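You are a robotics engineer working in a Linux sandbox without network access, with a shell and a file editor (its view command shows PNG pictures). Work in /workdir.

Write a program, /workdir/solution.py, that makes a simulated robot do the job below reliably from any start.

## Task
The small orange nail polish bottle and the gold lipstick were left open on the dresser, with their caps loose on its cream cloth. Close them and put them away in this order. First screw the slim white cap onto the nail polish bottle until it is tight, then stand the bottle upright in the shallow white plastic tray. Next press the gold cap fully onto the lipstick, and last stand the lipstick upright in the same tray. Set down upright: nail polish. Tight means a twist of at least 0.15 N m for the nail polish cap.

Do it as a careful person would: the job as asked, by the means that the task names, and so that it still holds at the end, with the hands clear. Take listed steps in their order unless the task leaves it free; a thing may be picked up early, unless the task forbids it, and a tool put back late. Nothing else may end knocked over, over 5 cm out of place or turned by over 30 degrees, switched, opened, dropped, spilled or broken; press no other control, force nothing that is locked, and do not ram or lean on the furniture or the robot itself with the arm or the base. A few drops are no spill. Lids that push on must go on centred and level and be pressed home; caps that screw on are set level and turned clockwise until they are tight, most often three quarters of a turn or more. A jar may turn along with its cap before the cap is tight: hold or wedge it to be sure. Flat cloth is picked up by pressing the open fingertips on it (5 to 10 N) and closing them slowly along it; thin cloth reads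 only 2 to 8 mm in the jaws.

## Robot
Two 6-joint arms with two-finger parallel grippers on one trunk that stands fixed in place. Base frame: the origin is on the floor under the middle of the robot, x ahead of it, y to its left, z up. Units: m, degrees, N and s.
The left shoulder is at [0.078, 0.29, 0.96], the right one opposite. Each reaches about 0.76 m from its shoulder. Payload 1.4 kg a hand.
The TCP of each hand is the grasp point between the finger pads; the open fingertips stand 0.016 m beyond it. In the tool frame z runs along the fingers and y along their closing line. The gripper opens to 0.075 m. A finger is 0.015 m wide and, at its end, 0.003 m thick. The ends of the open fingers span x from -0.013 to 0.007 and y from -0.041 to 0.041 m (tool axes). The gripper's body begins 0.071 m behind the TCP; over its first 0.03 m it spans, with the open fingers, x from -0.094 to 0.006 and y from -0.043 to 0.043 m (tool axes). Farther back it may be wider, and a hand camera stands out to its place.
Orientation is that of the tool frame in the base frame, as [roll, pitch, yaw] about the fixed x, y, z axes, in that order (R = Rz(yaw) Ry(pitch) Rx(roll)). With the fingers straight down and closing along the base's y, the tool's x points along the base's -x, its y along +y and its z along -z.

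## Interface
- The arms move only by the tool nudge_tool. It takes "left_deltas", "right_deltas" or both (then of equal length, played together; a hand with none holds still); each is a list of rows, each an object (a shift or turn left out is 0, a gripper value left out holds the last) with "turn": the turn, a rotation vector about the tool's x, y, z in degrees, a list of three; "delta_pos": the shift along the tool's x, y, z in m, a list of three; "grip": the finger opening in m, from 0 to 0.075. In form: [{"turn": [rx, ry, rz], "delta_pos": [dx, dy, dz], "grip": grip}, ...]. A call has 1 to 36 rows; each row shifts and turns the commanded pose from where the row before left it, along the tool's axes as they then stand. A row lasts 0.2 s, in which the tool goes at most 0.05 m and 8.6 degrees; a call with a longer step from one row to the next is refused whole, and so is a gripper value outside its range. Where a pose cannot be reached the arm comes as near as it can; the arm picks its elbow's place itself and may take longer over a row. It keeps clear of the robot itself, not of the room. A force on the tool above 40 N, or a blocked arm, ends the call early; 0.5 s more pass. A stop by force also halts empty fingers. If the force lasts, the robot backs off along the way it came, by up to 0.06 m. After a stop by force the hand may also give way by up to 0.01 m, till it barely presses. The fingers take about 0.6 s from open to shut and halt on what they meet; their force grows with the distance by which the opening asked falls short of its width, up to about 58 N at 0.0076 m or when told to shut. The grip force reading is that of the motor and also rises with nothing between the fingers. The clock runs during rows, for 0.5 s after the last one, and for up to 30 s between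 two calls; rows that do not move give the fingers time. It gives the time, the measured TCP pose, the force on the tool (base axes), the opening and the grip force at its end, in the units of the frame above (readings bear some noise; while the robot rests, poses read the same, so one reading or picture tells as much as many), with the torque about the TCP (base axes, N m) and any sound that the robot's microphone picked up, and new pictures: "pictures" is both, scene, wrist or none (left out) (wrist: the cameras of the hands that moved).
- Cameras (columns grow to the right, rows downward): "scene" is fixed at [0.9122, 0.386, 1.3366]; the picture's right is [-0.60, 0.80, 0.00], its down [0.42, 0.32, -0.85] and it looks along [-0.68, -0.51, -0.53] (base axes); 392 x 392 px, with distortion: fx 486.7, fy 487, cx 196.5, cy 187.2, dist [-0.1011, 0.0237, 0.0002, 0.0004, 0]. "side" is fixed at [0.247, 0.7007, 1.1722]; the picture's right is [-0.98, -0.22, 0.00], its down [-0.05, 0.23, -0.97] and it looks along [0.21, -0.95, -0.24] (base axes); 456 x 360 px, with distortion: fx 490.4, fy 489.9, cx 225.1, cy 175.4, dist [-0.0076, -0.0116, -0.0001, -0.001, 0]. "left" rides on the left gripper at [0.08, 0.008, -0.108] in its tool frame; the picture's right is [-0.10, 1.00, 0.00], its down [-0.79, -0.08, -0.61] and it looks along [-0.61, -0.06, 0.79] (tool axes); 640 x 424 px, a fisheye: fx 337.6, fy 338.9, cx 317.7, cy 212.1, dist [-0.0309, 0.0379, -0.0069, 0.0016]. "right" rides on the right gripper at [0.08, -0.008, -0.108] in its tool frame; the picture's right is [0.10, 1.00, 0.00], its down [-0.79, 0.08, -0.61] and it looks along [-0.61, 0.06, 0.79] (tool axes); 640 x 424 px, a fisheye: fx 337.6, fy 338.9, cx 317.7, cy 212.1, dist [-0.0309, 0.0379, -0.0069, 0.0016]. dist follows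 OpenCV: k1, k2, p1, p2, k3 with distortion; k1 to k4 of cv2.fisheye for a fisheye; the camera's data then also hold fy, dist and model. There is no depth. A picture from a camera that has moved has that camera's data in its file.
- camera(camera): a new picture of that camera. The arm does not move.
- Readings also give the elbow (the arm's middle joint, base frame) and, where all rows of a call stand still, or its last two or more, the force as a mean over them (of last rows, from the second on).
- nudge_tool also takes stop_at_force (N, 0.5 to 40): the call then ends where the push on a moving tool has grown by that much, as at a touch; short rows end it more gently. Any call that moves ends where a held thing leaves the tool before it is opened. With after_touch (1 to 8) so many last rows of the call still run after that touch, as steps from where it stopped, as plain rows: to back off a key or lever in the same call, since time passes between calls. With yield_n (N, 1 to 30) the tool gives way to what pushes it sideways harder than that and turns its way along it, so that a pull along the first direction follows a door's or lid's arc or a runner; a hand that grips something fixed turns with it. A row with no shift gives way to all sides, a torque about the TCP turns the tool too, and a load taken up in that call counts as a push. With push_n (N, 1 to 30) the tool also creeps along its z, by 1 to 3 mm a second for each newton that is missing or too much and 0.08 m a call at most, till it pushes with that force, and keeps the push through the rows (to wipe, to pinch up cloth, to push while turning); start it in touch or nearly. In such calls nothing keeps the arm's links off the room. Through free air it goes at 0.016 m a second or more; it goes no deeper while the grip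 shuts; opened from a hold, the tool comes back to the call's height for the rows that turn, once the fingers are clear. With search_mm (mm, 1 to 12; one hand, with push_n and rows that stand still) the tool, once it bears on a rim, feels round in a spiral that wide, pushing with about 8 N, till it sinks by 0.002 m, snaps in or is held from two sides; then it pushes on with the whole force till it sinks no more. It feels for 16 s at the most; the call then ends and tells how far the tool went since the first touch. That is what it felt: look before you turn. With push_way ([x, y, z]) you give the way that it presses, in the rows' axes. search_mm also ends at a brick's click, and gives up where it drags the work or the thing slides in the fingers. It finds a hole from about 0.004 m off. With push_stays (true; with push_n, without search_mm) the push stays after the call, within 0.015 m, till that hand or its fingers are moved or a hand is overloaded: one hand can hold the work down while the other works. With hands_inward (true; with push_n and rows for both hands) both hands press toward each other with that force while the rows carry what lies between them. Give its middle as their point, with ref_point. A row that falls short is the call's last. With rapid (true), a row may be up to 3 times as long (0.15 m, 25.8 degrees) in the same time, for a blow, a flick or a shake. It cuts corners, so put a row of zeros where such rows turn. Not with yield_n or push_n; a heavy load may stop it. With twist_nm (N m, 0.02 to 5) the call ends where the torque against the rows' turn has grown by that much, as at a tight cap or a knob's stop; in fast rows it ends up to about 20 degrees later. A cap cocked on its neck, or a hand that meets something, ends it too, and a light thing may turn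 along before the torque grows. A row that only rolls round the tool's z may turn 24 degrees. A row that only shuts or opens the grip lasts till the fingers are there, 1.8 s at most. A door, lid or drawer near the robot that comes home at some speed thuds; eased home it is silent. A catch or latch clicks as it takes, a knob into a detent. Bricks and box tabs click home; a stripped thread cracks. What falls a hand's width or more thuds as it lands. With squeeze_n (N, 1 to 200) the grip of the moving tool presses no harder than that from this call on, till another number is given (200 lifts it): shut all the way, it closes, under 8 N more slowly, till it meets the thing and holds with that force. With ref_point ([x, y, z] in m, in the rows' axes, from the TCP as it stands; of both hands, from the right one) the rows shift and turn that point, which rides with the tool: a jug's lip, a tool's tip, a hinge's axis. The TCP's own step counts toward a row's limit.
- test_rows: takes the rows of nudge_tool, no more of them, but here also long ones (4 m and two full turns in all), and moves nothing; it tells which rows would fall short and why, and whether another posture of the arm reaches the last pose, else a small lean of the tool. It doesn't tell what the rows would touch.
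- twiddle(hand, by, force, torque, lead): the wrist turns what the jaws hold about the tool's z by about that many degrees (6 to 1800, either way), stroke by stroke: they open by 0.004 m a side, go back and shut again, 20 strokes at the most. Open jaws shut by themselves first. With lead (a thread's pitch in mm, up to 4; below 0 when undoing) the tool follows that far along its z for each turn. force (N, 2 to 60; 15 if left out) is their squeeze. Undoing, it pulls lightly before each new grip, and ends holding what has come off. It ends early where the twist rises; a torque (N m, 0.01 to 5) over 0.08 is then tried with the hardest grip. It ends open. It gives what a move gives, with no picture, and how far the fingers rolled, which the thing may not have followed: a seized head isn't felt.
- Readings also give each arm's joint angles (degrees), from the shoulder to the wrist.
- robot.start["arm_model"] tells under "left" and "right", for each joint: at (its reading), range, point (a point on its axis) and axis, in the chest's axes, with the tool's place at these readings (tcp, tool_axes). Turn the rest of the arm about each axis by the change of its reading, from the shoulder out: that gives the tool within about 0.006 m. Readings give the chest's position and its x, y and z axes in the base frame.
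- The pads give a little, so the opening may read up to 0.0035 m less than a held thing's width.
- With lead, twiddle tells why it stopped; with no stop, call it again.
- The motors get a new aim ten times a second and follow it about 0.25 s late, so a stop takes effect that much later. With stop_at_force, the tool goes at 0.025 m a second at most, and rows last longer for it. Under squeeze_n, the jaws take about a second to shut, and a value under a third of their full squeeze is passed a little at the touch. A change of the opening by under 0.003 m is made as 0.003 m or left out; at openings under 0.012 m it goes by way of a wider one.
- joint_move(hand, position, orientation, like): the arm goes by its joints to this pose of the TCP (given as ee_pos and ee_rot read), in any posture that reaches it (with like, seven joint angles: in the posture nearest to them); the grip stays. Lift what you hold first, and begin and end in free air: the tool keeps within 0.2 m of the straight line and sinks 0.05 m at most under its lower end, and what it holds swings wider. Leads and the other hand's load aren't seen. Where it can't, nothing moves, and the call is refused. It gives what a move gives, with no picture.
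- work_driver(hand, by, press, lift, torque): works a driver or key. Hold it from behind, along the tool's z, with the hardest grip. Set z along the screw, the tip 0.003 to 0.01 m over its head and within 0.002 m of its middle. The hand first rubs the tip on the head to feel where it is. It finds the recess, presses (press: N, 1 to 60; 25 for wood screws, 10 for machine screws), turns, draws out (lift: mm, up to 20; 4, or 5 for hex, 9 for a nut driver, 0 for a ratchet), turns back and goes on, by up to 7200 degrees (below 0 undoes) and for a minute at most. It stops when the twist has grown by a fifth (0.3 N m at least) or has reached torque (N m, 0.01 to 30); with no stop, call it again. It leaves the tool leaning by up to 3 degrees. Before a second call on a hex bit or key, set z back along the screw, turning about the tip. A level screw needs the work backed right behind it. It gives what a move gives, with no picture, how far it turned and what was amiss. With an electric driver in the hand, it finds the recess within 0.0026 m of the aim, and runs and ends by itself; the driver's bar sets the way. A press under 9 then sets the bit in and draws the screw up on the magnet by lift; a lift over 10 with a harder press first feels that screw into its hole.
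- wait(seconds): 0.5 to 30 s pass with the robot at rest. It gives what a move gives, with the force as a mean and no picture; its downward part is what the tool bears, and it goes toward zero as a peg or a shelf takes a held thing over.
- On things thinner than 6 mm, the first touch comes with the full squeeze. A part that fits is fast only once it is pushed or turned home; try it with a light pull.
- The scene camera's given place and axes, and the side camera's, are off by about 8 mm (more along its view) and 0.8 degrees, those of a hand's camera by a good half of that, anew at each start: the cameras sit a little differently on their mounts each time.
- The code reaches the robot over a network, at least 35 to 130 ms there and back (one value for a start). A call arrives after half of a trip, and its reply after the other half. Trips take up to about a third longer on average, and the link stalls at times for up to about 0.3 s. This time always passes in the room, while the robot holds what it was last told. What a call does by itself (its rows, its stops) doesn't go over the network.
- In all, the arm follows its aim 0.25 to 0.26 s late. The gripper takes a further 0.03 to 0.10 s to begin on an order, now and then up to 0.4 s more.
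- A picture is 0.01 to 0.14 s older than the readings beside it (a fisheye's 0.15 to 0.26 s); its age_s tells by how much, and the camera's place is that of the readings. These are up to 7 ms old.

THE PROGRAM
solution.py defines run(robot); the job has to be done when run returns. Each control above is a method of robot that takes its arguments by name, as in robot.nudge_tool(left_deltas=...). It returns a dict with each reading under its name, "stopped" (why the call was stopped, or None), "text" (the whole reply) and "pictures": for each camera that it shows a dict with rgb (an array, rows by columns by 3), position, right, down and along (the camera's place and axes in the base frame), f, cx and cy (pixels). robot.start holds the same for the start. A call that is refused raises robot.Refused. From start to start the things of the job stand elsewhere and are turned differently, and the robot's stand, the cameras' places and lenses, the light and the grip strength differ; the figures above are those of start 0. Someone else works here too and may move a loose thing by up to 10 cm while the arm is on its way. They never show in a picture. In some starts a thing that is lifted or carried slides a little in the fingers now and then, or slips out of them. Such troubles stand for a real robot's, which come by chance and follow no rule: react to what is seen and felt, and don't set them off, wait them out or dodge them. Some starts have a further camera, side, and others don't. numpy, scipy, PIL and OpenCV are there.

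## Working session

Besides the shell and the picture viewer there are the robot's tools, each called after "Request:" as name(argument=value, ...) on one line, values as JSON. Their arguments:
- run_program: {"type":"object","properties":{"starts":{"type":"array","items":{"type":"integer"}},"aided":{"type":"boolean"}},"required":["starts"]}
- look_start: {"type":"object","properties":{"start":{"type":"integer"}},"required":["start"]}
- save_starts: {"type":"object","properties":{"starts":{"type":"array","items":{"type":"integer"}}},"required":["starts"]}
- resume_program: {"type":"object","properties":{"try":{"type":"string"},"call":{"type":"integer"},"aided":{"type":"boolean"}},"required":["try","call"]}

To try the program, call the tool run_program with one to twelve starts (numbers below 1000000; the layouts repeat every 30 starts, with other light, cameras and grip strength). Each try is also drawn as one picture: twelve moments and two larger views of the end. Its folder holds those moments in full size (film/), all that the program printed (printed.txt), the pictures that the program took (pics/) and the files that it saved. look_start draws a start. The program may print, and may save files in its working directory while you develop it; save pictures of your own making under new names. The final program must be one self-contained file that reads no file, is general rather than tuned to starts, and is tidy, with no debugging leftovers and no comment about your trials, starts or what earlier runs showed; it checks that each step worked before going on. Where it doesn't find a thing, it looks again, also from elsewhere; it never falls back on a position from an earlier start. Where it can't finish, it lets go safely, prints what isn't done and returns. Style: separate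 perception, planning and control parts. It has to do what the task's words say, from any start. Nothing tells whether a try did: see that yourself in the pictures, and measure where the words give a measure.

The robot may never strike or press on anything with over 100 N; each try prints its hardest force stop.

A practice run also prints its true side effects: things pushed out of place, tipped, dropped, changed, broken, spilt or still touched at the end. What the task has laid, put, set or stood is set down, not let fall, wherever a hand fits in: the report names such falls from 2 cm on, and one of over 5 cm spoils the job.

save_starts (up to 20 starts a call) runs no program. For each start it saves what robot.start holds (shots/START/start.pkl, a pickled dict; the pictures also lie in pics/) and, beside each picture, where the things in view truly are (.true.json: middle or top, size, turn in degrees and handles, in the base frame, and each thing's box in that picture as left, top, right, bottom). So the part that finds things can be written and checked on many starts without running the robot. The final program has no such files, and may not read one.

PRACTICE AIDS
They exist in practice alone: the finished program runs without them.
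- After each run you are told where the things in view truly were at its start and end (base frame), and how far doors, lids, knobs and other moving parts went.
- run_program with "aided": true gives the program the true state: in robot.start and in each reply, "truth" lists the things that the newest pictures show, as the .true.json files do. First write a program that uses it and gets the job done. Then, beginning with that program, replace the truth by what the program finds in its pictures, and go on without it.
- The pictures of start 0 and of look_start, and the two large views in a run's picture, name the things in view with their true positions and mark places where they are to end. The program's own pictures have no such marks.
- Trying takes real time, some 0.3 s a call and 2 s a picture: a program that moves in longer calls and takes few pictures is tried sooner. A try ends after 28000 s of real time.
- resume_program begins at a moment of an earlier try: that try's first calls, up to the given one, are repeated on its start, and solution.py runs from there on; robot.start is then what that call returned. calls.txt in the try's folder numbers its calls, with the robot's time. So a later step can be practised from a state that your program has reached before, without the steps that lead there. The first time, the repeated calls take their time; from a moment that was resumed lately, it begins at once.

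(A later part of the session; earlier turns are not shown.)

```bash
cd /workdir && cat src/4_planning.py
```

```text
# =============================================================================
# Planning: room, routes and poses
# =============================================================================

# Balls (x, y, z, radius) round the wrist, the camera and its bar, in the tool frame.
HAND_BALLS = np.array([(-44, 0, z, 33) for z in range(-110, -260, -15)] + [(88, y, -118, 19) for y in (-9, 9)]
                      + [(x, 0, -118, 8) for x in range(0, 80, 8)]) * MM
# The upper front edge of the beam that the arms stand on, from an arm's foot.
TRUNK_EDGE = np.array([0.09, 0, -0.08])


def filled(corners):
    """Points all over a convex body, as balls of no size."""
    shares = np.linspace(0, 1, 13)[:, None, None, None]
    points = (corners[:, None] * shares + corners * (1 - shares)).reshape(-1, 3)
    points = np.r_[corners, points[np.unique(np.round(points / (8 * MM)), axis=0, return_index=True)[1]]]
    return np.c_[points, np.zeros(len(points))]


def hand_balls(opening):
    return np.vstack([HAND_BALLS] + [filled(corners) for corners in hand_corners(pose(), opening)])


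def placed_balls(tool, balls, base):
    """A hand's balls at a pose, and one for the wrist motor, which faces away from the arm's base."""
    wrist = place(tool, [-0.044, 0, -0.185])
    motor = wrist + 0.058 * unit(np.cross(tool[:3, 2], np.cross(UP, wrist - base)))
    return np.vstack([motor, place(tool, balls[:, :3])]), np.r_[0.035, balls[:, 3]]


def outside(*excesses):
    """Signed distance from a box, given by how much points exceed it in square directions."""
    return np.linalg.norm(np.maximum(excesses, 0), axis=0) + np.minimum(np.max(excesses, axis=0), 0)


def backed(tool, distance):
    return tool @ pose([0, 0, -distance])


def hand_azimuth(tool):
    return azimuth_of(np.cross(tool[:3, 1], UP))


def down_the_axis(thing, height, azimuth):
    """The tool's pose with its fingers along a thing's axis, from above."""
    return pose(place(thing, UP * height), axes_along(thing[:3, 2]) @ hand_axes(azimuth, 0))


def held_upright(tool, thing, foot, azimuth, axis=UP):
    """Where a tool has to be, facing azimuth, for the thing that it holds to stand on foot (or to take another axis)."""
    tool = turned(tool, turn_between(thing[:3, 2], axis), thing[:3, 3])
    return shifted(turned(tool, UP * (azimuth - hand_azimuth(tool)), thing[:3, 3]), foot - thing[:3, 3])


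def can_stand_up(tool, thing):
    """Whether a hand that holds a thing so is neither on its back nor pointing up once the thing is upright."""
    return max(thing[:3, 2] @ tool[:3, [0, 2]]) < 0.1


class Room:
    """What one hand, with its load, can reach and has to keep clear of.

    work names the things that the hand may touch. other_goal is a pose that
    the other hand is about to go to; alone leaves that hand out.
    """

    # The ornaments stand at the back of the dresser. The hands keep to a front
    # strip of this depth, and to a bay round each thing that is farther back.
    STRIP = 0.175
    JOINT_MARGINS = np.array([4, 4, 4, 4, 6, 4]) * DEG

    def __init__(self, tracker, side, opening=None, work=(), other_goal=None, alone=False):
        self.tracker, self.side, self.poses = tracker, side, tracker.poses()
        self.base, other = tracker.arms[side].base, OTHER[side]
        self.balls = self.loaded_hand(side, opening)
        self.frames = {name: inverse(self.poses[name]) for name in tracker.things
                       if name not in (*work, *tracker.load(side), *tracker.load(other))}
        tools = [self.poses[other]] + ([] if other_goal is None else [other_goal])
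        placed = [placed_balls(tool, self.loaded_hand(other), tracker.arms[other].base) for tool in tools]
        points, self.other_radii = map(np.concatenate, zip(*placed))
        self.other_points = None if alone else KDTree(points)
        self.places = [self.poses[name][:3, 3] for name in tracker.solids if name not in tracker.load(side)]

    def loaded_hand(self, side, opening=None, sag=0.0):
        """The balls of a hand and its load, which may slide down by sag."""
        back = inverse(shifted(self.poses[side], UP * sag))
        return np.vstack([hand_balls(opening or self.tracker.openings[side])] + [
            filled(place(back @ self.poses[name], SOLIDS[name].corners())) for name in self.tracker.load(side)])

    def gaps(self, tool):
        """For each obstacle, the hand's distance from it in units of the wanted distance."""
        points, radii = placed_balls(tool, self.balls, self.base)
        for name, frame in self.frames.items():
            local = place(frame, points)
            x, y, z = local.T
            if name == FRONT:
                yield (outside(-x - 6 * MM, z) - radii).min() / (8 * MM)
                bays = [inset + 0.045 - np.maximum(np.abs(y - along) - 0.06, 0)
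                        for inset, along, _ in place(frame, self.places)]
                yield (np.maximum(self.STRIP, np.max(bays, axis=0)) - x - radii).min() / (25 * MM)
            elif name == TRAY:
                yield (outside(np.abs(Tray.beyond_wall(local)) - 2 * MM, z - Tray.HEIGHT) - radii).min() / (24 * MM)
            else:
                solid = SOLIDS[name]
                yield (outside(np.hypot(x, y) - solid.radius, z - solid.height, -z) - radii).min() / (18 * MM)
        yield (outside(*(points - self.base - TRUNK_EDGE).T[::2]) - radii).min() / (20 * MM)
        if self.other_points is not None:
            distances, nearest = self.other_points.query(points[::2])
            yield (distances - radii[::2] - self.other_radii[nearest] - 15 * MM).min() / (35 * MM)

    def crowding(self, tool):
        """0 with room all round, 1 or more where the hand would touch something."""
        return sum(max(0, 1 - gap) ** 2 for gap in self.gaps(tool))

    def reaches(self, *tools):
        near = self.tracker.joints[self.side]
        return all(self.tracker.joints_for(self.side, tool, near, self.JOINT_MARGINS)[1] < 0.3 * MM for tool in tools)

    def effort(self, *tools):
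        """The worst crowding at some poses; infinite if one is out of reach."""
        return max(map(self.crowding, tools)) if self.reaches(*tools) else np.inf

    def best(self, options, purpose, further_cost=lambda tool: 0):
        """Of some (cost, tool pose, poses on its way), the tool pose with the least cost in all."""
        least, choice = np.inf, None
        for cost, *tools in sorted(options, key=lambda option: option[0]):
            if cost < least:
                cost += self.crowding(tools[0])
            if cost < least:
                cost += self.effort(*tools)
            if cost < least:
                cost += further_cost(tools[0])
            if cost < least:
                least, choice = cost, tools[0]
        if choice is None:
            raise Trouble(f"the {self.side} hand finds no way to {purpose}")
        return choice

    def route(self, goal):
        """The corners of a way to goal, lifted or drawn to the front as far as it takes to keep clear."""
        def cost(corners):
            tools = [start] + [tool for a, b in zip([start] + corners, corners) for tool in line(a, b, 0.015, 6 * DEG)]
            steps = [np.linalg.norm(difference(a, b) * [1, 1, 1, 0.1, 0.1, 0.1]) for a, b in zip(tools, tools[1:])]
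            return 0.02 * len(corners) + sum(step * (1 + 40 * self.crowding(tool)) for step, tool in zip(steps, tools))

        start, routes = self.poses[self.side], [[goal]]
        self.balls = self.loaded_hand(self.side, sag=0.015)
        for rise in (0, 0.025, 0.05, 0.09):
            top = max(start[2, 3], goal[2, 3]) + rise
            for back in (0, 0.05):
                corners = [shifted(end, UP * (top - end[2, 3]) - heading(hand_azimuth(end)) * back) for end in (start, goal)]
                if self.reaches(*corners):
                    routes += [corners + [goal], [corners[0], goal], [corners[1], goal]]
        return min(routes, key=cost)


class Planner(Room):
    """Chooses one hand's poses for the steps of the job."""

    TURNS = np.array([0, -12, 12, -24, 24, -36, 36, -50, 50]) * DEG
    STAND_OFF = 0.05

    def outward(self, point):
        """The azimuth from the shoulder to a point."""
        return azimuth_of(point - self.base)

    @property
    def inward(self):
        """The azimuth from the dresser's front to its back."""
        return azimuth_of(self.poses[FRONT][:3, 0])

    def overlooks(self):
        """Poses from which the left camera overlooks the space in front of the robot."""
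        return [pose(self.base * [1, 1, 0] + heading(bearing * DEG) * radius + UP * height,
                     hand_axes(azimuth * DEG, pitch * DEG))
                for radius, bearing, height, azimuth, pitch in [
                    (0.47, -25, 0.99, -30, 27), (0.47, -12, 0.95, -25, 35), (0.47, -38, 0.97, -50, 25),
                    (0.41, -25, 0.98, -35, 18), (0.48, -30, 0.95, -20, 35), (0.52, -5, 0.96, -45, 40)]]

    def resting(self):
        """A raised pose that is out of the way."""
        bearings = self.TURNS - np.sign(self.base[1]) * 30 * DEG
        return self.best([(abs(turn), pose(self.base * [1, 1, 0] + heading(bearing) * 0.19 + UP, hand_axes(bearing, 15 * DEG)))
                          for turn, bearing in zip(self.TURNS, bearings)], "rest")

    def watch(self, point, azimuth, distance, height, pitch):
        """A pose about so far from a point and above it, with a free view of it."""
        def things_in_the_way(tool):
            eye = place(tool, self.tracker.mounts[self.side][:3, 3])
            return sum(SOLIDS.get(name, Tray).hides(place(frame, [point]), place(frame, eye))[0]
                       for name, frame in self.frames.items()
                       if name != FRONT and np.linalg.norm(place(frame, point)[:2]) > 0.02)

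        options = [(0.5 * abs(turn) + 3 * (farther + higher),
                    pose(point - heading(azimuth + turn) * (distance + farther) + UP * (height + higher),
                         hand_axes(azimuth + turn, pitch)))
                   for turn in self.TURNS for farther in (0, 0.015, 0.03, 0.05, 0.08) for higher in (0, 0.02, 0.04, 0.07)]
        return self.best(options, "look on", things_in_the_way)

    def views_down(self, point):
        """Poses from which the camera looks steeply down on a point."""
        return [self.watch(point, self.outward(point) + turn * DEG, 0.02, 0.11, 12 * DEG) for turn in (0, 40, -40)]

    def grasp(self, name, height, pitch, then_to=None, swerve=0):
        """A pose that takes a standing thing at this height, and that can go on to the point then_to."""
        def going_on(tool):
            axes = rotation(UP * (self.outward(then_to) - hand_azimuth(tool))) @ tool[:3, :3]
            return 0 if self.reaches(pose(then_to, axes)) else np.inf

        point, options = place(self.poses[name], UP * height), []
        then_to = point if then_to is None else then_to
        for turn in self.TURNS:
            for more in np.arange(-min(20 * DEG, pitch), 70 * DEG - pitch, 4 * DEG):
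                for short in (0, 0.005):
                    tool = backed(pose(point, hand_axes(self.outward(point) + swerve + turn, pitch + more)), short)
                    options.append((0.5 * (abs(turn) + abs(more)) + 100 * short,
                                    tool, backed(tool, self.STAND_OFF), shifted(tool, UP * 0.03)))
        return self.best(options, f"take the {name}", going_on)

    def fallen_grasp(self, name, opening):
        """A pose that takes a fallen thing with the fingertips, best such that the hand can stand it up."""
        thing, options = self.poses[name], []
        point, along = place(thing, UP * 0.018), azimuth_of(thing[:3, 2])
        floor = self.tracker.floor_at(point)
        for turn, pitch, lean in product(np.array([0, -25, 25, 180, 155, 205]) * DEG,
                                         np.arange(-30, 61, 10) * DEG, self.TURNS[:5]):
            tool = pose(point, rotation(heading(along) * lean) @ hand_axes(along + turn, pitch))
            short = max(0, (np.vstack(hand_corners(tool, opening))[:, 2].min() - floor) / tool[2, 2])
            if short < 0.0125:
                tool = backed(tool, short)
                cost = 2 * abs(np.sin(turn)) + 2 * abs(lean) + 0.3 * abs(pitch + 20 * DEG) - can_stand_up(tool, thing)
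                options.append((cost, shifted(tool, UP * 0.006), tool, shifted(backed(tool, self.STAND_OFF), UP * 0.015)))
        return shifted(self.best(options, f"take the fallen {name}"), -UP * 0.006)

    def lay(self, name):
        """A pose in which the held thing lies on the cloth, along the front edge, where a hand can stand it up."""
        thing, options = self.poses[name], []
        for (cost, foot), turn in product(self.cloth_feet(0.085), np.array([-90, -75, -60, 90, 105, 120]) * DEG):
            tool = held_upright(self.poses[self.side], thing @ pose(UP * 0.018), foot + UP * SOLIDS[name].radius,
                                self.inward + turn, thing[:3, 2] * [1, 1, 0])
            options.append((cost + abs(np.cos(turn - 15 * DEG)), shifted(tool, UP * 0.01), tool, shifted(tool, UP * 0.04)))
        return shifted(self.best(options, f"lay the {name} down"), -UP * 0.01)

    def bring(self, name, feet, rise=0.03):
        """A pose in which the held thing stands upright on one of the (cost, point) feet."""
        options = []
        for cost, foot in feet:
            for turn in self.TURNS:
                tool = held_upright(self.poses[self.side], self.poses[name], foot, self.outward(foot) + turn)
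                options.append((cost + 0.5 * abs(turn), shifted(tool, UP * 0.01), tool, shifted(tool, UP * rise)))
        return shifted(self.best(options, f"bring the {name} to its place"), -UP * 0.01)

    def level_grasp(self):
        """A pose that holds the bottle low and from the side, which leaves its cap to the other hand."""
        options = []
        for turn in self.TURNS * 0.6:
            azimuth = self.inward - 15 * DEG + turn
            tool = backed(pose(place(self.poses[BOTTLE], UP * 0.014), hand_axes(azimuth, 85 * DEG)), 0.007)
            options.append((0.5 * abs(turn), tool, backed(tool, self.STAND_OFF)))
        return self.best(options, "hold the bottle")

    def turning(self, cap, azimuth):
        """The cost, and the hand's azimuth at the start, of quarter turns of a cap that a hand facing azimuth offers."""
        def cost(start):
            return 3 * self.effort(*(down_the_axis(cap, height, start - roll * DEG)
                                     for height, roll in ((0.025, 90), (0.025, 60), (0.025, 30), (0.06, 0))))

        return min((cost(start) + 0.1 * k, start) for k, start in enumerate(azimuth + np.array([90, 105, 120]) * DEG))

    def screwing_pose(self):
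        """Where to hold the bottle, near the front edge, so that the other hand has room to turn the cap."""
        other = Planner(self.tracker, OTHER[self.side], 0.03, alone=True)
        seat, options = inverse(self.poses[self.side]) @ self.poses[WHITE_CAP], []
        middle = place(self.frames[FRONT], self.poses[TRAY][:3, 3])[1]
        for along in np.arange(-0.04, 0.11, 0.02):
            for inset in (0.06, 0.05, 0.04):
                foot = place(self.poses[FRONT], [inset, middle + along, Tray.HEIGHT + 0.028])
                lean = np.cross(heading(other.outward(foot)), UP)
                for turn in self.TURNS[:7]:
                    tool = held_upright(self.poses[self.side], self.poses[BOTTLE], foot, self.inward - 12 * DEG + turn)
                    options += [(3 * abs(along) - 20 * inset + 0.5 * abs(turn) + 2 * tilt,
                                 turned(tool, lean * tilt, foot), backed(tool, self.STAND_OFF))
                                for tilt in np.array([0, 8, 16, 24]) * DEG]
        return self.best(options, "offer the cap", lambda tool: other.turning(tool @ seat, hand_azimuth(tool))[0])

    def tray_feet(self, name):
        """(cost, point) places on the tray's floor: the bottle goes to the right end, the lipstick to the left."""
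        tray = self.poses[TRAY]
        end = np.sign(tray[1, 0]) * (1 if name == LIPSTICK else -1)
        return [(10 * np.hypot(along - 0.035, across), place(tray, [end * along, across, Tray.FLOOR]))
                for along in (0.05, 0.035, 0.02, 0, -0.02, -0.035, -0.05) for across in (-0.015, 0, 0.015)]

    def cloth_feet(self, inset):
        """(cost, point) places on the cloth beside the tray, about so far from the front edge and near the shoulder."""
        feet = [place(self.poses[FRONT], [inset + deeper, along, 0])
                for along in np.arange(-0.2, 0.2, 0.02) for deeper in (0, 0.015)]
        return [(5 * np.linalg.norm(foot - self.base), np.r_[foot[:2], self.tracker.table_height]) for foot in feet
                if Tray.beyond_wall(place(self.frames[TRAY], foot)) > 0.06 and foot[1] > self.poses[TRAY][1, 3]
                and all(np.linalg.norm(place(self.frames[name], foot)) > 0.07 for name in SOLIDS if name in self.frames)]
```

```bash
cd /workdir && cat src/6_job.py | head -290
```

```text
# =============================================================================
# The job
# =============================================================================

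class Skills:
    """Looking for things, taking them and setting them down, each checked by eye."""

    def __init__(self, robot):
        self.tracker = Tracker(robot.start)
        self.eyes = Eyes(robot, self.tracker)
        self.right, self.left = self.hands = [Hand(robot, self.tracker, side) for side in (RIGHT, LEFT)]
        self.troubles = 0

    def plan(self, hand, **options):
        return Planner(self.tracker, hand.side, **options)

    def with_cap(self, name):
        return [name] + self.tracker.load(name)

    def other(self, hand):
        return self.left if hand is self.right else self.right

    def holder(self, name):
        return next((hand for hand in self.hands if name in self.tracker.load(hand.side)), None)

    def go(self, hand, goal):
        hand.travel(self.plan(hand).route(goal))

    def rest(self, hand):
        self.go(hand, self.plan(hand).resting())

    def unknown(self):
        return [name for name in (*SOLIDS, TRAY, FRONT) if name not in self.tracker.things]

    def lose(self, name):
        """Note that a thing has to be looked for anew."""
        self.tracker.seat(name, TABLE, 0, spread(2, 2, 0, 0, 0, 0))
        self.eyes.lost.add(name)

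    def whole(self, name):
        """The thing itself, or the base that it sits on."""
        return BASES[name] if self.tracker.carrier(name) in SOLIDS else name

    def survey(self):
        """Find all things, the tray and the dresser's front edge, and learn the errors of both arms."""
        eyes, tracker = self.eyes, self.tracker
        self.rest(self.right)
        for count, goal in enumerate(self.plan(self.left).overlooks() * 2, 1):
            self.go(self.left, goal)
            eyes.look(LEFT)
            eyes.find_missed()
            if count >= 4 and tracker.solids:
                if TRAY not in tracker.things:
                    eyes.find_tray()
                if FRONT not in tracker.things:
                    eyes.find_front()
            if not self.unknown():
                planner, point = self.plan(self.right), tracker[BOTTLE][:3, 3]
                self.go(self.right, planner.watch(point, planner.outward(point), 0.19, 0.17, 20 * DEG))
                eyes.look(RIGHT)
                return
        raise Trouble("cannot find the " + " and the ".join(self.unknown()))

    def look_for(self, name):
        """Search for a lost thing, which may have fallen over: with the left hand, then over the tray with the right."""
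        eyes, tray = self.eyes, self.tracker[TRAY][:3, 3]
        eyes.views = []
        for hand in (self.left, self.right):
            self.rest(self.other(hand))
            planner = self.plan(hand)
            for goal in planner.overlooks() if hand is self.left else planner.views_down(tray):
                self.go(hand, goal)
                eyes.look(hand.side)
                eyes.find(name, (0, 90) if name == WHITE_CAP else (0, 25, 45, 65, 90))
                if name not in eyes.lost:
                    return
        raise Trouble(f"cannot find the {name}")

    def stand_up(self, name):
        """Stand a fallen thing on the cloth; if it lies the wrong way for that, lay it down better."""
        tracker, choices = self.tracker, []
        part = GOLD_CAP if GOLD_CAP in self.with_cap(name) else name
        opening = 2 * SOLIDS[part].radius + 0.014
        for hand in self.hands:
            self.put_aside(hand)
            with suppress(Trouble):
                planner = self.plan(hand, opening=opening, work=self.with_cap(name), alone=True)
                tool = planner.fallen_grasp(part, opening)
                cost = planner.crowding(tool) + 2 * abs(tool[2, 1]) - can_stand_up(tool, tracker[name])
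                choices.append((cost + 0.2 * (hand is self.right), hand, tool))
        if not choices:
            raise Trouble(f"the fallen {name} is out of reach")
        _, hand, tool = min(choices, key=lambda choice: choice[0])
        self.rest(self.other(hand))
        self.take(hand, name, tool, opening, 40)
        hand.lift(0.045)
        self.put_aside(hand)

    def locate(self, name):
        """Look for a thing if it is lost, and stand it up if it has fallen over."""
        for _ in range(4):
            if name in self.eyes.lost:
                self.look_for(name)
            if is_upright(self.tracker[name]):
                return
            self.stand_up(name)
        raise Trouble(f"the {name} does not stand")

    def sees(self, name, *hands):
        """Whether these hands' cameras show a thing, or the cap on it, where it is expected."""
        return bool({seen for hand in hands for seen in self.eyes.look(hand.side)} & set(self.with_cap(name)))

    def confirm(self, name, *hands):
        """Look at a thing; it has to be where it is expected, or still to be felt between the fingers."""
        if not self.sees(name, *hands):
            self.tracker.loosen(name, spread(4, 4, 1, 1, 1, 0) * (self.tracker.carrier(name) not in SOLIDS))
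            if not self.sees(name, *hands) and not (self.holder(name) and self.holder(name).is_holding):
                self.lose(self.whole(name))
                raise Trouble(f"the {name} is not where it was")

    def take(self, hand, name, tool, opening, squeeze, watcher=None):
        """Close in on a standing thing by eye and grip it; tool is the planned pose."""
        tracker, watcher = self.tracker, watcher or hand
        grasp = inverse(tracker[name]) @ tool
        hand.grip(opening)
        self.go(hand, shifted(backed(tool, Planner.STAND_OFF), UP * 0.015))
        for distance, step in ((0.03, 10 * MM), (0, 5 * MM)):
            self.confirm(name, watcher)
            hand.settle(backed(tracker[name] @ grasp, distance), step, 1 * MM, 2)
        self.eyes.look(watcher.side)
        if np.linalg.norm(difference(hand.pose, tracker[name] @ grasp)[:3]) > 1.2 * MM:
            hand.settle(tracker[name] @ grasp, 5 * MM, 1 * MM)
        self.shut(hand, [part for part in self.with_cap(name) if (inverse(tracker[part]) @ tool)[2, 3] > 0][-1], squeeze)
        tracker.pinch(name, hand.side)
        self.eyes.look(watcher.side)

    def shut(self, hand, name, squeeze):
        if not -7 * MM < hand.grip(0, squeeze) - 2 * SOLIDS[name].radius < 4 * MM:
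            if not self.holder(name):
                self.lose(self.whole(name))
            raise Trouble(f"the fingers missed the {name}")

    def pick(self, hand, name, height, pitch, squeeze, then_to=None):
        self.put_aside(hand)
        self.locate(name)
        opening = 2 * SOLIDS[name].radius + 0.022
        tool = self.plan(hand, opening=opening, work=self.with_cap(name)).grasp(
            name, height, pitch, then_to, swerve=[0, 15 * DEG, -15 * DEG][self.troubles % 3])
        self.take(hand, name, tool, opening, squeeze)
        hand.lift(0.02)

    def release(self, hand):
        """Open the fingers and draw them back."""
        hand.grip(min(hand.opening + 0.022, Hand.OPEN))
        hand.travel([shifted(backed(hand.pose, 0.04), UP * 0.005)])

    def hover(self, hand, name, feet, height):
        """Bring the held thing over the best of the (cost, point) feet; return that point."""
        tool = self.plan(hand).bring(name, feet, height)
        foot = (tool @ inverse(hand.pose) @ self.tracker[name])[:3, 3]
        self.go(hand, shifted(tool, UP * height))
        self.confirm(name, hand, self.other(hand))
        return foot

    def touch_down(self, hand, tool):
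        """Lower the hand to a pose, and on until its load is felt to rest."""
        hand.settle(shifted(tool, UP * 0.012), 5 * MM, 1.5 * MM, 2)
        goal = hand.pose
        for fall in (0.015, 0.004, 0.004, 0.004):
            goal = shifted(goal, -UP * fall)
            hand.sink(goal, fall, lift_first=False)
            if hand.pose[2, 3] - goal[2, 3] > 3 * MM:
                return
        raise Trouble(f"the {hand.side} hand's load finds nothing to rest on")

    def set_down(self, hand, name, foot):
        """Stand the held thing on a point below it, and let go."""
        tracker = self.tracker
        self.touch_down(hand, held_upright(hand.pose, tracker[name], foot, hand_azimuth(hand.pose)))
        tracker.seat(name, TABLE, foot[2] - tracker.table_height, spread(2, 2, 0, 0, 0, 0))
        tracker.loosen(name, spread(0, 0, 1.5, 0, 0, 0))
        self.release(hand)
        self.confirm(name, hand, self.other(hand))

    def lay_down(self, hand, name):
        tool = self.plan(hand).lay(name)
        self.go(hand, shifted(tool, UP * 0.03))
        self.touch_down(hand, tool)
        self.tracker.hand_over(name, TABLE, spread(3, 3, 1, 3, 3, 0))
        self.release(hand)

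    def put_aside(self, hand):
        """Put what a hand holds on the cloth, upright if its grip allows that."""
        for name in self.tracker.load(hand.side)[:1]:
            if can_stand_up(hand.pose, self.tracker[name]):
                self.set_down(hand, name, self.hover(hand, name, self.plan(hand).cloth_feet(0.06), 0.025))
            else:
                self.lay_down(hand, name)

    def get_clear(self, hand):
        """After a mishap: see what a hand still holds, and take it away from the work."""
        tracker, load = self.tracker, self.tracker.load(hand.side)
        hand.anchor()
        if load:
            hand.grip(0, 45)
            if hand.is_holding:
                return hand.lift(max(0, tracker.table_height + 0.07 - tracker[load[0]][2, 3]))
            self.lose(load[0])
        if any(np.linalg.norm(hand.pose[:3, 3] - tracker.middle(name)) < 0.04 for name in tracker.solids):
            self.release(hand)
        self.rest(hand)


class Fitting:
    """Lowers the cap in the left hand onto a narrow neck while both cameras watch.

    The arm is coarser than the fit, but a stroke repeats well. So each stroke is
    rehearsed just above the neck and trimmed, and only then carried through.
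    """

    # Aims (forward, left) round the neck's middle in mm, against the cameras' own errors.
    AIMS = [(-0.2, 0), (-0.6, 0), (-1, 0), (0.4, 0), (-0.3, 0.5), (-0.3, -0.5), (-1.4, 0), (0.9, 0),
            (-0.9, 0.5), (-0.9, -0.5), (0.3, 0.5), (0.3, -0.5), (-1.9, 0), (1.4, 0)]

    def __init__(self, skills, cap, base, rim):
        """Bring the cap over its base, whose rim is at this height, with the right camera looking on."""
        self.skills, self.eyes, self.tracker, self.hand = skills, skills.eyes, skills.tracker, skills.left
        self.cap, self.base, self.rim, self.trim, self.goal = cap, base, rim, np.zeros(3), None
        foot = self.tracker[base][:3, 3]
        above = foot + UP * (SOLIDS[base].height + 0.025)
        tool = skills.plan(self.hand, work=[base], alone=True).bring(cap, [(0, above)], -0.025)
        self.azimuth = hand_azimuth(tool)
        skills.go(skills.right, skills.plan(skills.right, other_goal=shifted(tool, -UP * 0.03)).watch(
            foot + UP * rim, self.azimuth + 75 * DEG, 0.1, 0.04, 48 * DEG))
        skills.confirm(base, skills.right)
        self.backdrops = {LEFT: None, RIGHT: self.eyes.views[-1]}
        skills.go(self.hand, tool)
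        self.look()

    @property
    def gap(self):
        """From the base's foot to the cap's mouth."""
        poses = self.tracker.poses()
        return poses[self.cap][:3, 3] - poses[self.base][:3, 3]

    def look(self):
        """Follow the cap and its base with both cameras; tell whether the bottle's neck is bare."""
        unseen, bare = {self.base, self.cap}, False
        for side, backdrop in self.backdrops.items():
            unseen -= set(self.eyes.look(side, (self.base, self.cap), backdrop))
            bare |= self.base == BOTTLE and self.eyes.shows_neck()
        if unseen:
            self.eyes.lost |= unseen - {self.cap}
            raise Trouble(f"the {unseen.pop()} is not where it was")
        return bare

    def rehearse(self, gap, stroke, within):
        for count in range(7):
            foot = self.tracker[self.base][:3, 3] + gap + self.trim
            self.goal = held_upright(self.hand.pose, self.tracker[self.cap], foot, self.azimuth)
            self.hand.sink(self.goal, stroke)
            if not count:
                self.look()
            miss = self.gap - gap
            self.trim -= max(0.9 / (count + 1), 0.35) * np.clip(miss, -3 * MM, 3 * MM)
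            if np.linalg.norm(miss[:2]) < within and abs(miss[2]) < 1.5 * MM:
                break

    def lower(self, height):
        """Carry the last stroke on until the cap's mouth would be at this height."""
        fall = self.gap[2] - height
        self.goal = shifted(self.goal, -UP * fall)
        self.hand.sink(self.goal, fall, lift_first=False)

    def enter(self, stroke):
        """Get the cap's mouth past the rim."""
        for aim in self.AIMS:
            self.rehearse(rotation(UP * self.azimuth) @ [*aim, 2.5] * MM + UP * self.rim, stroke, 0.55 * MM)
            self.lower(self.rim - 4.5 * MM)
            self.tracker.loosen(self.base, spread(1, 1, 0.1, 1, 1, 0))
            if not self.look() and self.gap[2] < self.rim - 2 * MM:
                return
            self.tracker.seat(self.base, TABLE, 0, spread(0.5, 0.5, 0, 0, 0, 0))
            self.tracker.loosen(self.cap, spread(1, 1, 1.5, 0, 0, 0))
        raise Trouble(f"the {self.cap} does not go onto the {self.base}")


class Job(Skills):
    """The steps of the job, in their order."""
```

```bash
cd /workdir && cat src/6_job.py | tail -n +291
```

```text
    CAP_SET_ON = 0.0394
    SLEEVE_RIM, CAP_RESTING, CAP_SNAPPED = 0.0495, 0.0275, 0.0263
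    # The task's 0.15 N m, plus the wrist's own friction and a margin for the readings' errors.
    TIGHT = 0.15 + 0.06 + 0.07

    PATIENCE = 8

    def __init__(self, robot):
        super().__init__(robot)
        self.closed = set()

    def is_gold_cap_on(self):
        mouth = place(inverse(self.tracker[LIPSTICK]), self.tracker[GOLD_CAP][:3, 3])
        return np.linalg.norm(mouth[:2]) < 8 * MM and mouth[2] < self.SLEEVE_RIM - 5 * MM

    def is_stowed(self, name):
        tracker = self.tracker
        stands = tracker.carrier(name) == TABLE and name not in self.eyes.lost and is_upright(tracker[name])
        return stands and tracker.floor_at(tracker.middle(name)) > tracker.table_height

    def open_steps(self):
        """The steps that are still to do, in their order, as (words, method)."""
        steps = [("find the things", self.survey, lambda: True),
                 ("set the white cap on the nail polish", self.cap_bottle, lambda: self.tracker.carrier(WHITE_CAP) == BOTTLE),
                 ("screw the white cap tight", self.screw, lambda: BOTTLE in self.closed),
                 ("stand the nail polish in the tray", self.stow_bottle, lambda: self.is_stowed(BOTTLE)),
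                 ("set the gold cap on the lipstick", self.cap_lipstick, self.is_gold_cap_on),
                 ("press the gold cap home", self.press, lambda: LIPSTICK in self.closed),
                 ("stand the lipstick in the tray", self.stow_lipstick, lambda: self.is_stowed(LIPSTICK))]
        return [(words, step) for words, step, is_done in steps if self.unknown() or not is_done()]

    def check_white_cap(self, *hands):
        """Make sure that the white cap is still on the bottle."""
        self.confirm(BOTTLE, *hands)
        if self.eyes.shows_neck():
            self.lose(WHITE_CAP)
            raise Trouble("the white cap has come off")

    def fetch_cap(self, cap, height, squeeze, rise):
        """Have a cap's base standing free and the cap in the left hand, which is to go this high over the base."""
        base = BASES[cap]
        if self.holder(base) or self.eyes.missed[cap]:
            self.put_aside(self.left)
        self.locate(base)
        if not self.holder(cap):
            self.pick(self.left, cap, height, 41 * DEG, squeeze, place(self.tracker[base], UP * rise))

    def cap_bottle(self):
        tracker = self.tracker
        self.fetch_cap(WHITE_CAP, 0.026, 30, 0.1)
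        Fitting(self, WHITE_CAP, BOTTLE, SOLIDS[BOTTLE].height).enter(12 * MM)
        tracker.seat(BOTTLE, TABLE, 0, spread(1, 1, 0, 0, 0, 0))
        tracker.put(WHITE_CAP, BOTTLE, shifted(tracker[BOTTLE], UP * self.CAP_SET_ON), spread(0.1, 0.1, 1, 0.3, 0.3, 0.1))
        self.release(self.left)
        self.check_white_cap(*self.hands)

    def twist(self, readings):
        """The twist (N m) that the right hand puts on the cap, as a mean of so many readings."""
        replies = [self.right.reply] + [self.right.call("wait", seconds=0.5) for _ in range(readings - 1)]
        return np.mean([reply["right_torque"] for reply in replies], axis=0) @ self.tracker[BOTTLE][:3, 2]

    def quarter_turn(self, stiffness):
        """Turn the gripped cap clockwise, in shorter steps as it gets stiff; return the twist that it took lately."""
        right, start, angle = self.right, self.right.pose, 0
        while angle < 80 * DEG:
            step = min(np.interp(stiffness, [0.09, 0.15, 0.22], [15, 5, 2]) * DEG, 90 * DEG - angle)
            right.roll(start, angle, angle + step)
            angle, stiffness = angle + step, max(self.twist(1), 0.9 * stiffness)
            if self.twist(1) > 0.85 * self.TIGHT and self.twist(5) > self.TIGHT:
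                self.closed.add(BOTTLE)
                break
        right.ease()
        right.grip(0.03)
        right.roll(start, angle, 0)
        return stiffness

    def hold_bottle(self):
        """Take the bottle from the side; if there is no room for that, move it to the front first."""
        left, right = self.left, self.right
        self.locate(BOTTLE)
        planner = self.plan(left, opening=0.047, work=(BOTTLE, WHITE_CAP), alone=True)
        tool = planner.level_grasp()
        if min(planner.gaps(tool)) < 0.25:
            self.rest(right)
            self.pick(left, BOTTLE, 0.02, 55 * DEG, 45)
            self.put_aside(left)
            tool = self.plan(left, opening=0.047, work=(BOTTLE, WHITE_CAP), alone=True).level_grasp()
        self.go(right, self.plan(right, other_goal=shifted(tool, UP * 0.05)).watch(
            place(self.tracker[BOTTLE], UP * 0.035), hand_azimuth(tool) + 100 * DEG, 0.12, 0.07, 45 * DEG))
        self.take(left, BOTTLE, tool, 0.047, 55, watcher=right)
        left.lift(0.02)

    def screw(self):
        """Hold the bottle in the left hand and turn the cap with the right."""
        tracker, left, right = self.tracker, self.left, self.right
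        if not self.holder(BOTTLE):
            self.hold_bottle()
        tool = self.plan(left, alone=True).screwing_pose()
        right.grip(0.03)
        cap = tool @ inverse(left.pose) @ tracker[WHITE_CAP]
        azimuth = self.plan(right, alone=True).turning(cap, hand_azimuth(tool))[1]
        self.go(right, pose(tool[:3, 3] + UP * 0.14 - heading(azimuth) * 0.06, hand_axes(azimuth, 20 * DEG)))
        self.go(left, tool)
        self.check_white_cap(left, right)
        height = np.clip(0.007 + place(inverse(tracker[BOTTLE]), left.pose[:3, 3])[2], 0.025, 0.038)
        right.settle(down_the_axis(tracker[WHITE_CAP], 0.057, azimuth), within=1.5 * MM, tries=2)
        stiffness = 0.2
        for _ in range(10):
            self.confirm(BOTTLE, left, right)
            right.settle(down_the_axis(tracker[WHITE_CAP], height, azimuth), 5 * MM, 1 * MM)
            self.shut(right, WHITE_CAP, 45)
            tracker.loosen(WHITE_CAP, spread(0, 0, 1, 0, 0, 0))
            tracker.loosen(BOTTLE, spread(1, 1, 1, 2, 2, 0))
            stiffness = self.quarter_turn(stiffness)
            if BOTTLE in self.closed:
                return right.travel([backed(right.pose, 0.035)])
        raise Trouble("the white cap does not get tight")

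    def view_tray(self, watcher, name, turn):
        """Look at the tray from where the other hand will not need room to bring a thing."""
        planner, middle = self.plan(self.other(watcher), alone=True), place(self.tracker[TRAY], UP * Tray.HEIGHT)
        planner = self.plan(watcher, other_goal=shifted(planner.bring(name, planner.tray_feet(name)), UP * 0.05))
        self.go(watcher, planner.watch(middle, planner.outward(middle) + turn, 0.13, 0.12, 30 * DEG))
        self.eyes.look(watcher.side)

    def stow(self, name):
        """Stand a closed thing in the tray, which the other hand's camera watches."""
        if not self.holder(name):
            self.locate(name)
            if self.is_stowed(name):
                return
            self.pick(self.left, name, 0.058, 35 * DEG, 40, place(self.tracker[TRAY], UP * 0.1))
        hand = self.holder(name)
        watcher = self.other(hand)
        watcher.grip(Hand.OPEN)
        self.eyes.views = []
        self.view_tray(watcher, name, 0)
        if not self.eyes.sees_tray():
            for turn in (25 * DEG, -25 * DEG):
                self.view_tray(watcher, name, turn)
            if not self.eyes.find_tray():
                raise Trouble("cannot find the tray")
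            self.view_tray(watcher, name, 0)
        foot = self.hover(hand, name, self.plan(hand).tray_feet(name), 0.055)
        if not self.eyes.sees_tray():
            raise Trouble("the tray is not where it was")
        self.set_down(hand, name, foot)

    def pass_bottle(self):
        """The right hand takes the bottle by its tight cap, since the level left hand does not fit into the tray."""
        left, right, bottle = self.left, self.right, self.tracker[BOTTLE]
        left.travel([held_upright(left.pose, bottle, bottle[:3, 3], hand_azimuth(left.pose))])
        planner = self.plan(right, opening=0.034, alone=True)
        self.take(right, BOTTLE, planner.grasp(WHITE_CAP, 0.02, 0, place(self.tracker[TRAY], UP * 0.1)), 0.034, 45)
        self.release(left)
        self.confirm(BOTTLE, right, left)

    def stow_bottle(self):
        if self.holder(BOTTLE) is self.left and self.left.opening > 0.02:
            self.pass_bottle()
        self.stow(BOTTLE)

    def cap_lipstick(self):
        self.right.grip(Hand.OPEN)
        self.fetch_cap(GOLD_CAP, 0.034, 50, 0.135)
        fitting = Fitting(self, GOLD_CAP, LIPSTICK, self.SLEEVE_RIM)
        fitting.rehearse(UP * (SOLIDS[LIPSTICK].height + 3 * MM), 8 * MM, 0.8 * MM)
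        fitting.lower(self.SLEEVE_RIM + 7 * MM)
        fitting.enter(6 * MM)
        fitting.lower(self.CAP_RESTING - 2 * MM)
        fitting.look()
        if fitting.gap[2] > self.CAP_RESTING + 4 * MM:
            raise Trouble("the gold cap sticks on the sleeve")

    def press_cap(self):
        aside = (self.tracker[LIPSTICK] - self.tracker[GOLD_CAP])[:3, 3] * [1, 1, 0]
        self.left.press(shifted(self.left.pose, aside), 35)

    def draw_near(self):
        """Slide the lipstick by its loose cap toward the arm, and let go."""
        tracker, left = self.tracker, self.left
        planner = self.plan(left, work=[LIPSTICK])
        tool = planner.bring(GOLD_CAP, [(cost, foot + UP * (self.CAP_RESTING + 4 * MM))
                                        for cost, foot in planner.cloth_feet(0.08)])
        left.lift(4 * MM)
        left.slide(tool, 3 * MM)
        tracker.put(LIPSTICK, TABLE, pose([*tracker[GOLD_CAP][:2, 3], tracker.table_height]), spread(2, 2, 0.3, 2, 2, 0.1))
        self.confirm(LIPSTICK, left)
        fall = tracker[GOLD_CAP][2, 3] - tracker.table_height - self.CAP_RESTING + 1 * MM
        left.sink(shifted(left.pose, -UP * fall), fall, lift_first=False)
        left.grip(0.04)
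        tracker.seat(LIPSTICK, TABLE, 0, spread(1, 1, 0, 0, 0, 0))
        tracker.put(GOLD_CAP, LIPSTICK, shifted(tracker[LIPSTICK], UP * self.CAP_RESTING), spread(0.3, 0.3, 0.5, 1, 1, 0.1))

    def press(self):
        """Press the cap until it snaps, if need be nearer to the arm and from above, and try it by lifting."""
        tracker, left = self.tracker, self.left
        self.rest(self.right)
        left.snapped = False
        if self.holder(GOLD_CAP):
            self.press_cap()
            if not left.snapped:
                self.draw_near()
        if not left.snapped:
            self.locate(LIPSTICK)
            planner = self.plan(left, work=[LIPSTICK, GOLD_CAP])
            self.take(left, GOLD_CAP, planner.grasp(GOLD_CAP, 0.032, 28 * DEG, place(tracker[TRAY], UP * 0.1)), 0.04, 55)
            self.press_cap()
        left.lift(0.02)
        self.eyes.look(LEFT, ())
        if self.eyes.shows(LIPSTICK, tracker[LIPSTICK], 5 * MM):
            raise Trouble("the gold cap does not hold on the lipstick")
        cap = tracker[GOLD_CAP]
        tracker.put(LIPSTICK, LEFT, cap @ pose(-UP * self.CAP_SNAPPED), spread(1.5, 1.5, 1.5, 2, 2, 0.1))
        tracker.put(GOLD_CAP, LIPSTICK, cap, spread(0.1, 0.1, 0.5, 0.1, 0.1, 0.1))
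        self.closed.add(LIPSTICK)

    def stow_lipstick(self):
        self.stow(LIPSTICK)
        for name in (BOTTLE, LIPSTICK):
            self.confirm(name, *self.hands)

    def run(self):
        while self.open_steps() and self.troubles < self.PATIENCE:
            if not attempt(*self.open_steps()[0]):
                self.troubles += 1
                for hand in self.hands:
                    attempt("get clear", self.get_clear, hand)
        undone = [words for words, _ in self.open_steps()]
        for hand in (self.left, self.right):
            attempt("let go", self.put_aside, hand)
            attempt("draw back", self.rest, hand)
        print("Not done: " + "; ".join(undone) + "." if undone else "Done.")


def attempt(words, step, *arguments):
    """Carry out a step; tell whether it went without trouble."""
    try:
        step(*arguments)
    except Trouble as trouble:
        print(f"Trying to {words}: {trouble}")
        return False
    return True


def run(robot):
    Job(robot).run()
```

```bash
cd /workdir && cat src/5_control.py
```

```text
# =============================================================================
# Control: moving soft, sticky joints to true poses
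# =============================================================================

class Friction:
    """Learns how far each joint trails its command: a sag, plus a slack against the way it goes."""

    def __init__(self):
        self.lag = np.c_[np.zeros(6), [0.2, 0.8, 0.5, 0.35, 0.3, 0.2]] * DEG
        self.doubt = np.tile(np.diag([0.2, 0.12]) ** 2, (6, 1, 1)) * DEG ** 2

    def lead(self, way):
        return self.lag[:, 0] + self.lag[:, 1] * way

    def learn(self, way, shortfall, travel):
        self.doubt[:, 0, 0] += (0.04 * DEG) ** 2 + (0.01 * travel) ** 2
        self.doubt[:, 1, 1] += (0.02 * DEG) ** 2
        noise = np.array([0.06, 0.12, 0.2, 0.2, 0.08, 0.06]) * DEG
        for j in np.flatnonzero(way):
            row = np.array([1, way[j]])
            gain = self.doubt[j] @ row / (row @ self.doubt[j] @ row + noise[j] ** 2)
            self.lag[j] += gain * np.clip(shortfall[j], -3 * noise[j], 3 * noise[j])
            self.doubt[j] -= np.outer(gain, row @ self.doubt[j])


class Hand:
    """One arm. Its joints stick, so the command leads each one by what its friction takes."""

    OPEN = 0.075
    STIFFNESS = np.array([80, 73, 73, 10, 10, 10])  # N m per radian
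    MOST_LEAD = 18 * DEG

    def __init__(self, robot, tracker, side):
        self.robot, self.tracker, self.side, self.arm = robot, tracker, side, tracker.arms[side]
        self.aim, self.friction = read_pose(robot.start, side), Friction()
        self.reply, self.snapped, self.adrift = robot.start, False, False

    @property
    def pose(self):
        return self.tracker[self.side]

    @property
    def joints(self):
        return self.tracker.joints[self.side]

    @property
    def opening(self):
        return self.tracker.openings[self.side]

    @property
    def is_holding(self):
        """Whether the shut fingers have something between them."""
        return self.opening > 6 * MM

    def call(self, control, **arguments):
        try:
            self.reply = getattr(self.robot, control)(**arguments)
        except self.robot.Refused as refusal:
            raise Trouble(f"the robot refuses: {refusal}") from None
        self.tracker.read(self.reply)
        self.snapped |= any(sound in str(self.reply.get("heard")) for sound in ("snap", "click"))
        return self.reply

    def send(self, aims, grip=None, **options):
        """Command the tool along these poses (as the robot reads them), one row each."""
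        rows = []
        for aim in aims:
            for step in line(self.aim, aim, 45 * MM, 8 * DEG):
                change = inverse(self.aim) @ step
                shift, turn = np.round(change[:3, 3], 4), np.round(rotation_vector(change[:3, :3]) / DEG, 1)
                rows.append({"delta_pos": shift.tolist(), "turn": turn.tolist()})
                self.aim = self.aim @ offset(np.r_[shift, turn * DEG])
        if grip is not None:
            rows[0]["grip"] = float(grip)
        for first in range(0, len(rows), 36):
            reply = self.call("nudge_tool", **{self.side + "_deltas": rows[first:first + 36]}, **options)
            if reply["stopped"] or "out of reach" in reply["text"]:
                self.aim, self.adrift = read_pose(reply, self.side), not reply["stopped"]
                raise Trouble(reply["stopped"] or f"the {self.side} arm is held back")

    def drive(self, aims):
        """Command the joints along these angles."""
        self.send([self.arm.forward(self.arm.within_limits(q, 1.5 * DEG)) for q in aims])

    def anchor(self):
        """If the robot has cut a command short, let the command start anew from where the arm is."""
        if self.adrift:
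            position, angles, joints = (self.reply[self.side + key] for key in ("_ee_pos", "_ee_rot", "_joint angles"))
            aim = read_pose(self.reply, self.side)
            with suppress(Trouble):
                self.call("joint_move", hand=self.side, position=position, orientation=angles, like=joints)
                self.aim, self.adrift = aim, False

    def follow(self, path, free=True):
        """Take the joints along a list of readings; a move through free air has to arrive."""
        path, way, aims = np.array([self.joints] + list(path)), np.zeros(6), []
        for k in range(len(path) - 1):
            ahead = path[min(k + 3, len(path) - 1)] - path[k]
            way = np.where(np.abs(ahead) > 0.03 * DEG, np.sign(ahead), way)
            aims += [q + self.friction.lead(way) for q in path[k + (k > 0):k + 2]]
        self.drive(aims + aims[-1:])
        if free and not self.adrift:
            miss = difference(self.arm.forward(self.joints), self.arm.forward(path[-1]))
            self.adrift = np.linalg.norm(miss[:3]) > 15 * MM or np.linalg.norm(miss[3:]) > 4 * DEG
            if self.adrift:
                raise Trouble(f"the {self.side} hand has met something")
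            self.friction.learn(way, path[-1] - self.joints, np.abs(path[-1] - path[0]).max())

    def joint_path(self, poses):
        path = [self.joints]
        for goal in poses:
            q, miss = self.tracker.joints_for(self.side, goal, path[-1])
            if miss > 1 * MM:
                raise Trouble(f"the {self.side} hand cannot reach {np.round(goal[:3, 3], 3)}")
            path.append(q)
        return path[1:]

    def slide(self, goal, step=10 * MM):
        """Move the tool straight to a true pose."""
        self.follow(self.joint_path(line(self.pose, goal, step, step / (4 * MM) * DEG)))

    def settle(self, goal, step=10 * MM, within=0.7 * MM, tries=3):
        """Move straight to a true pose and work off what is left, if need be by a stroke from above."""
        for _ in range(tries):
            self.slide(goal, step)
            left = difference(self.pose, goal)
            if np.linalg.norm(left[:3]) < within and np.linalg.norm(left[3:]) < within / (1 * MM) * DEG:
                break
        if abs(left[2]) > 3.5 * MM:
            self.sink(goal, 10 * MM)

    def sink(self, goal, fall, lift_first=True):
        """Go down evenly by fall, ending at goal. The same stroke repeats within some tenths of a millimetre."""
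        heights = np.linspace(fall, 0, int(fall / MM) + 1)
        path = self.joint_path([shifted(goal, UP * h) for h in heights])
        run = (path[-1] - path[0]) / fall
        way = np.where(np.abs(run) > 0.02 * DEG / MM, np.sign(run), 0)
        aims = [path[0] + self.friction.lead(-way)] * (2 * lift_first)
        aims += [q + self.friction.lead(way) for q in path + path[-1:]]
        self.drive(aims)

    def travel(self, corners):
        """Move briskly from corner to corner, starting and ending each leg gently."""
        path = [self.joints]
        for a, b in zip([self.pose] + corners, corners):
            count = len(line(a, b, 22 * MM, 4.5 * DEG)) + 1
            for share in 0.5 - 0.5 * np.cos(np.pi * np.arange(1, count + 1) / count):
                path.append(self.tracker.joints_for(self.side, between(a, b, share), path[-1])[0])
        self.follow(path[1:])
        self.anchor()

    def ease(self):
        """Stop pushing or twisting."""
        self.drive([self.joints] * 2)

    def lift(self, rise):
        self.travel([shifted(self.pose, UP * rise)])

    def grip(self, opening, squeeze=200):
        self.send([self.aim], grip=opening, squeeze_n=squeeze)
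        return self.opening

    def roll(self, start, first, last):
        """Roll about the z axis of the pose start, from one angle to another."""
        angles = np.linspace(first, last, int(abs(last - first) / (6 * DEG)) + 2)[1:]
        self.follow(self.joint_path([start @ pose(axes=rotation(UP * angle)) for angle in angles]), free=False)

    def press(self, goal, most):
        """Press straight down at goal, harder and harder, until something snaps or the force is most (N).

        The joints are springs, so a force comes from leading each by its share of it.
        """
        def bear(forces):
            self.drive([q + give * force for force in [*forces, forces[-1]]])
            return forces[-1]

        q = self.joint_path([goal])[0]
        give = self.arm.jacobian(q)[2] / -self.STIFFNESS
        most, force = min(most, self.MOST_LEAD / np.abs(give).max()), 0
        while force < most and not self.snapped:
            force = bear(np.minimum(force + np.arange(1, 4), most))
        bear(np.linspace(force, 0, int(force / 1.5) + 1))
```

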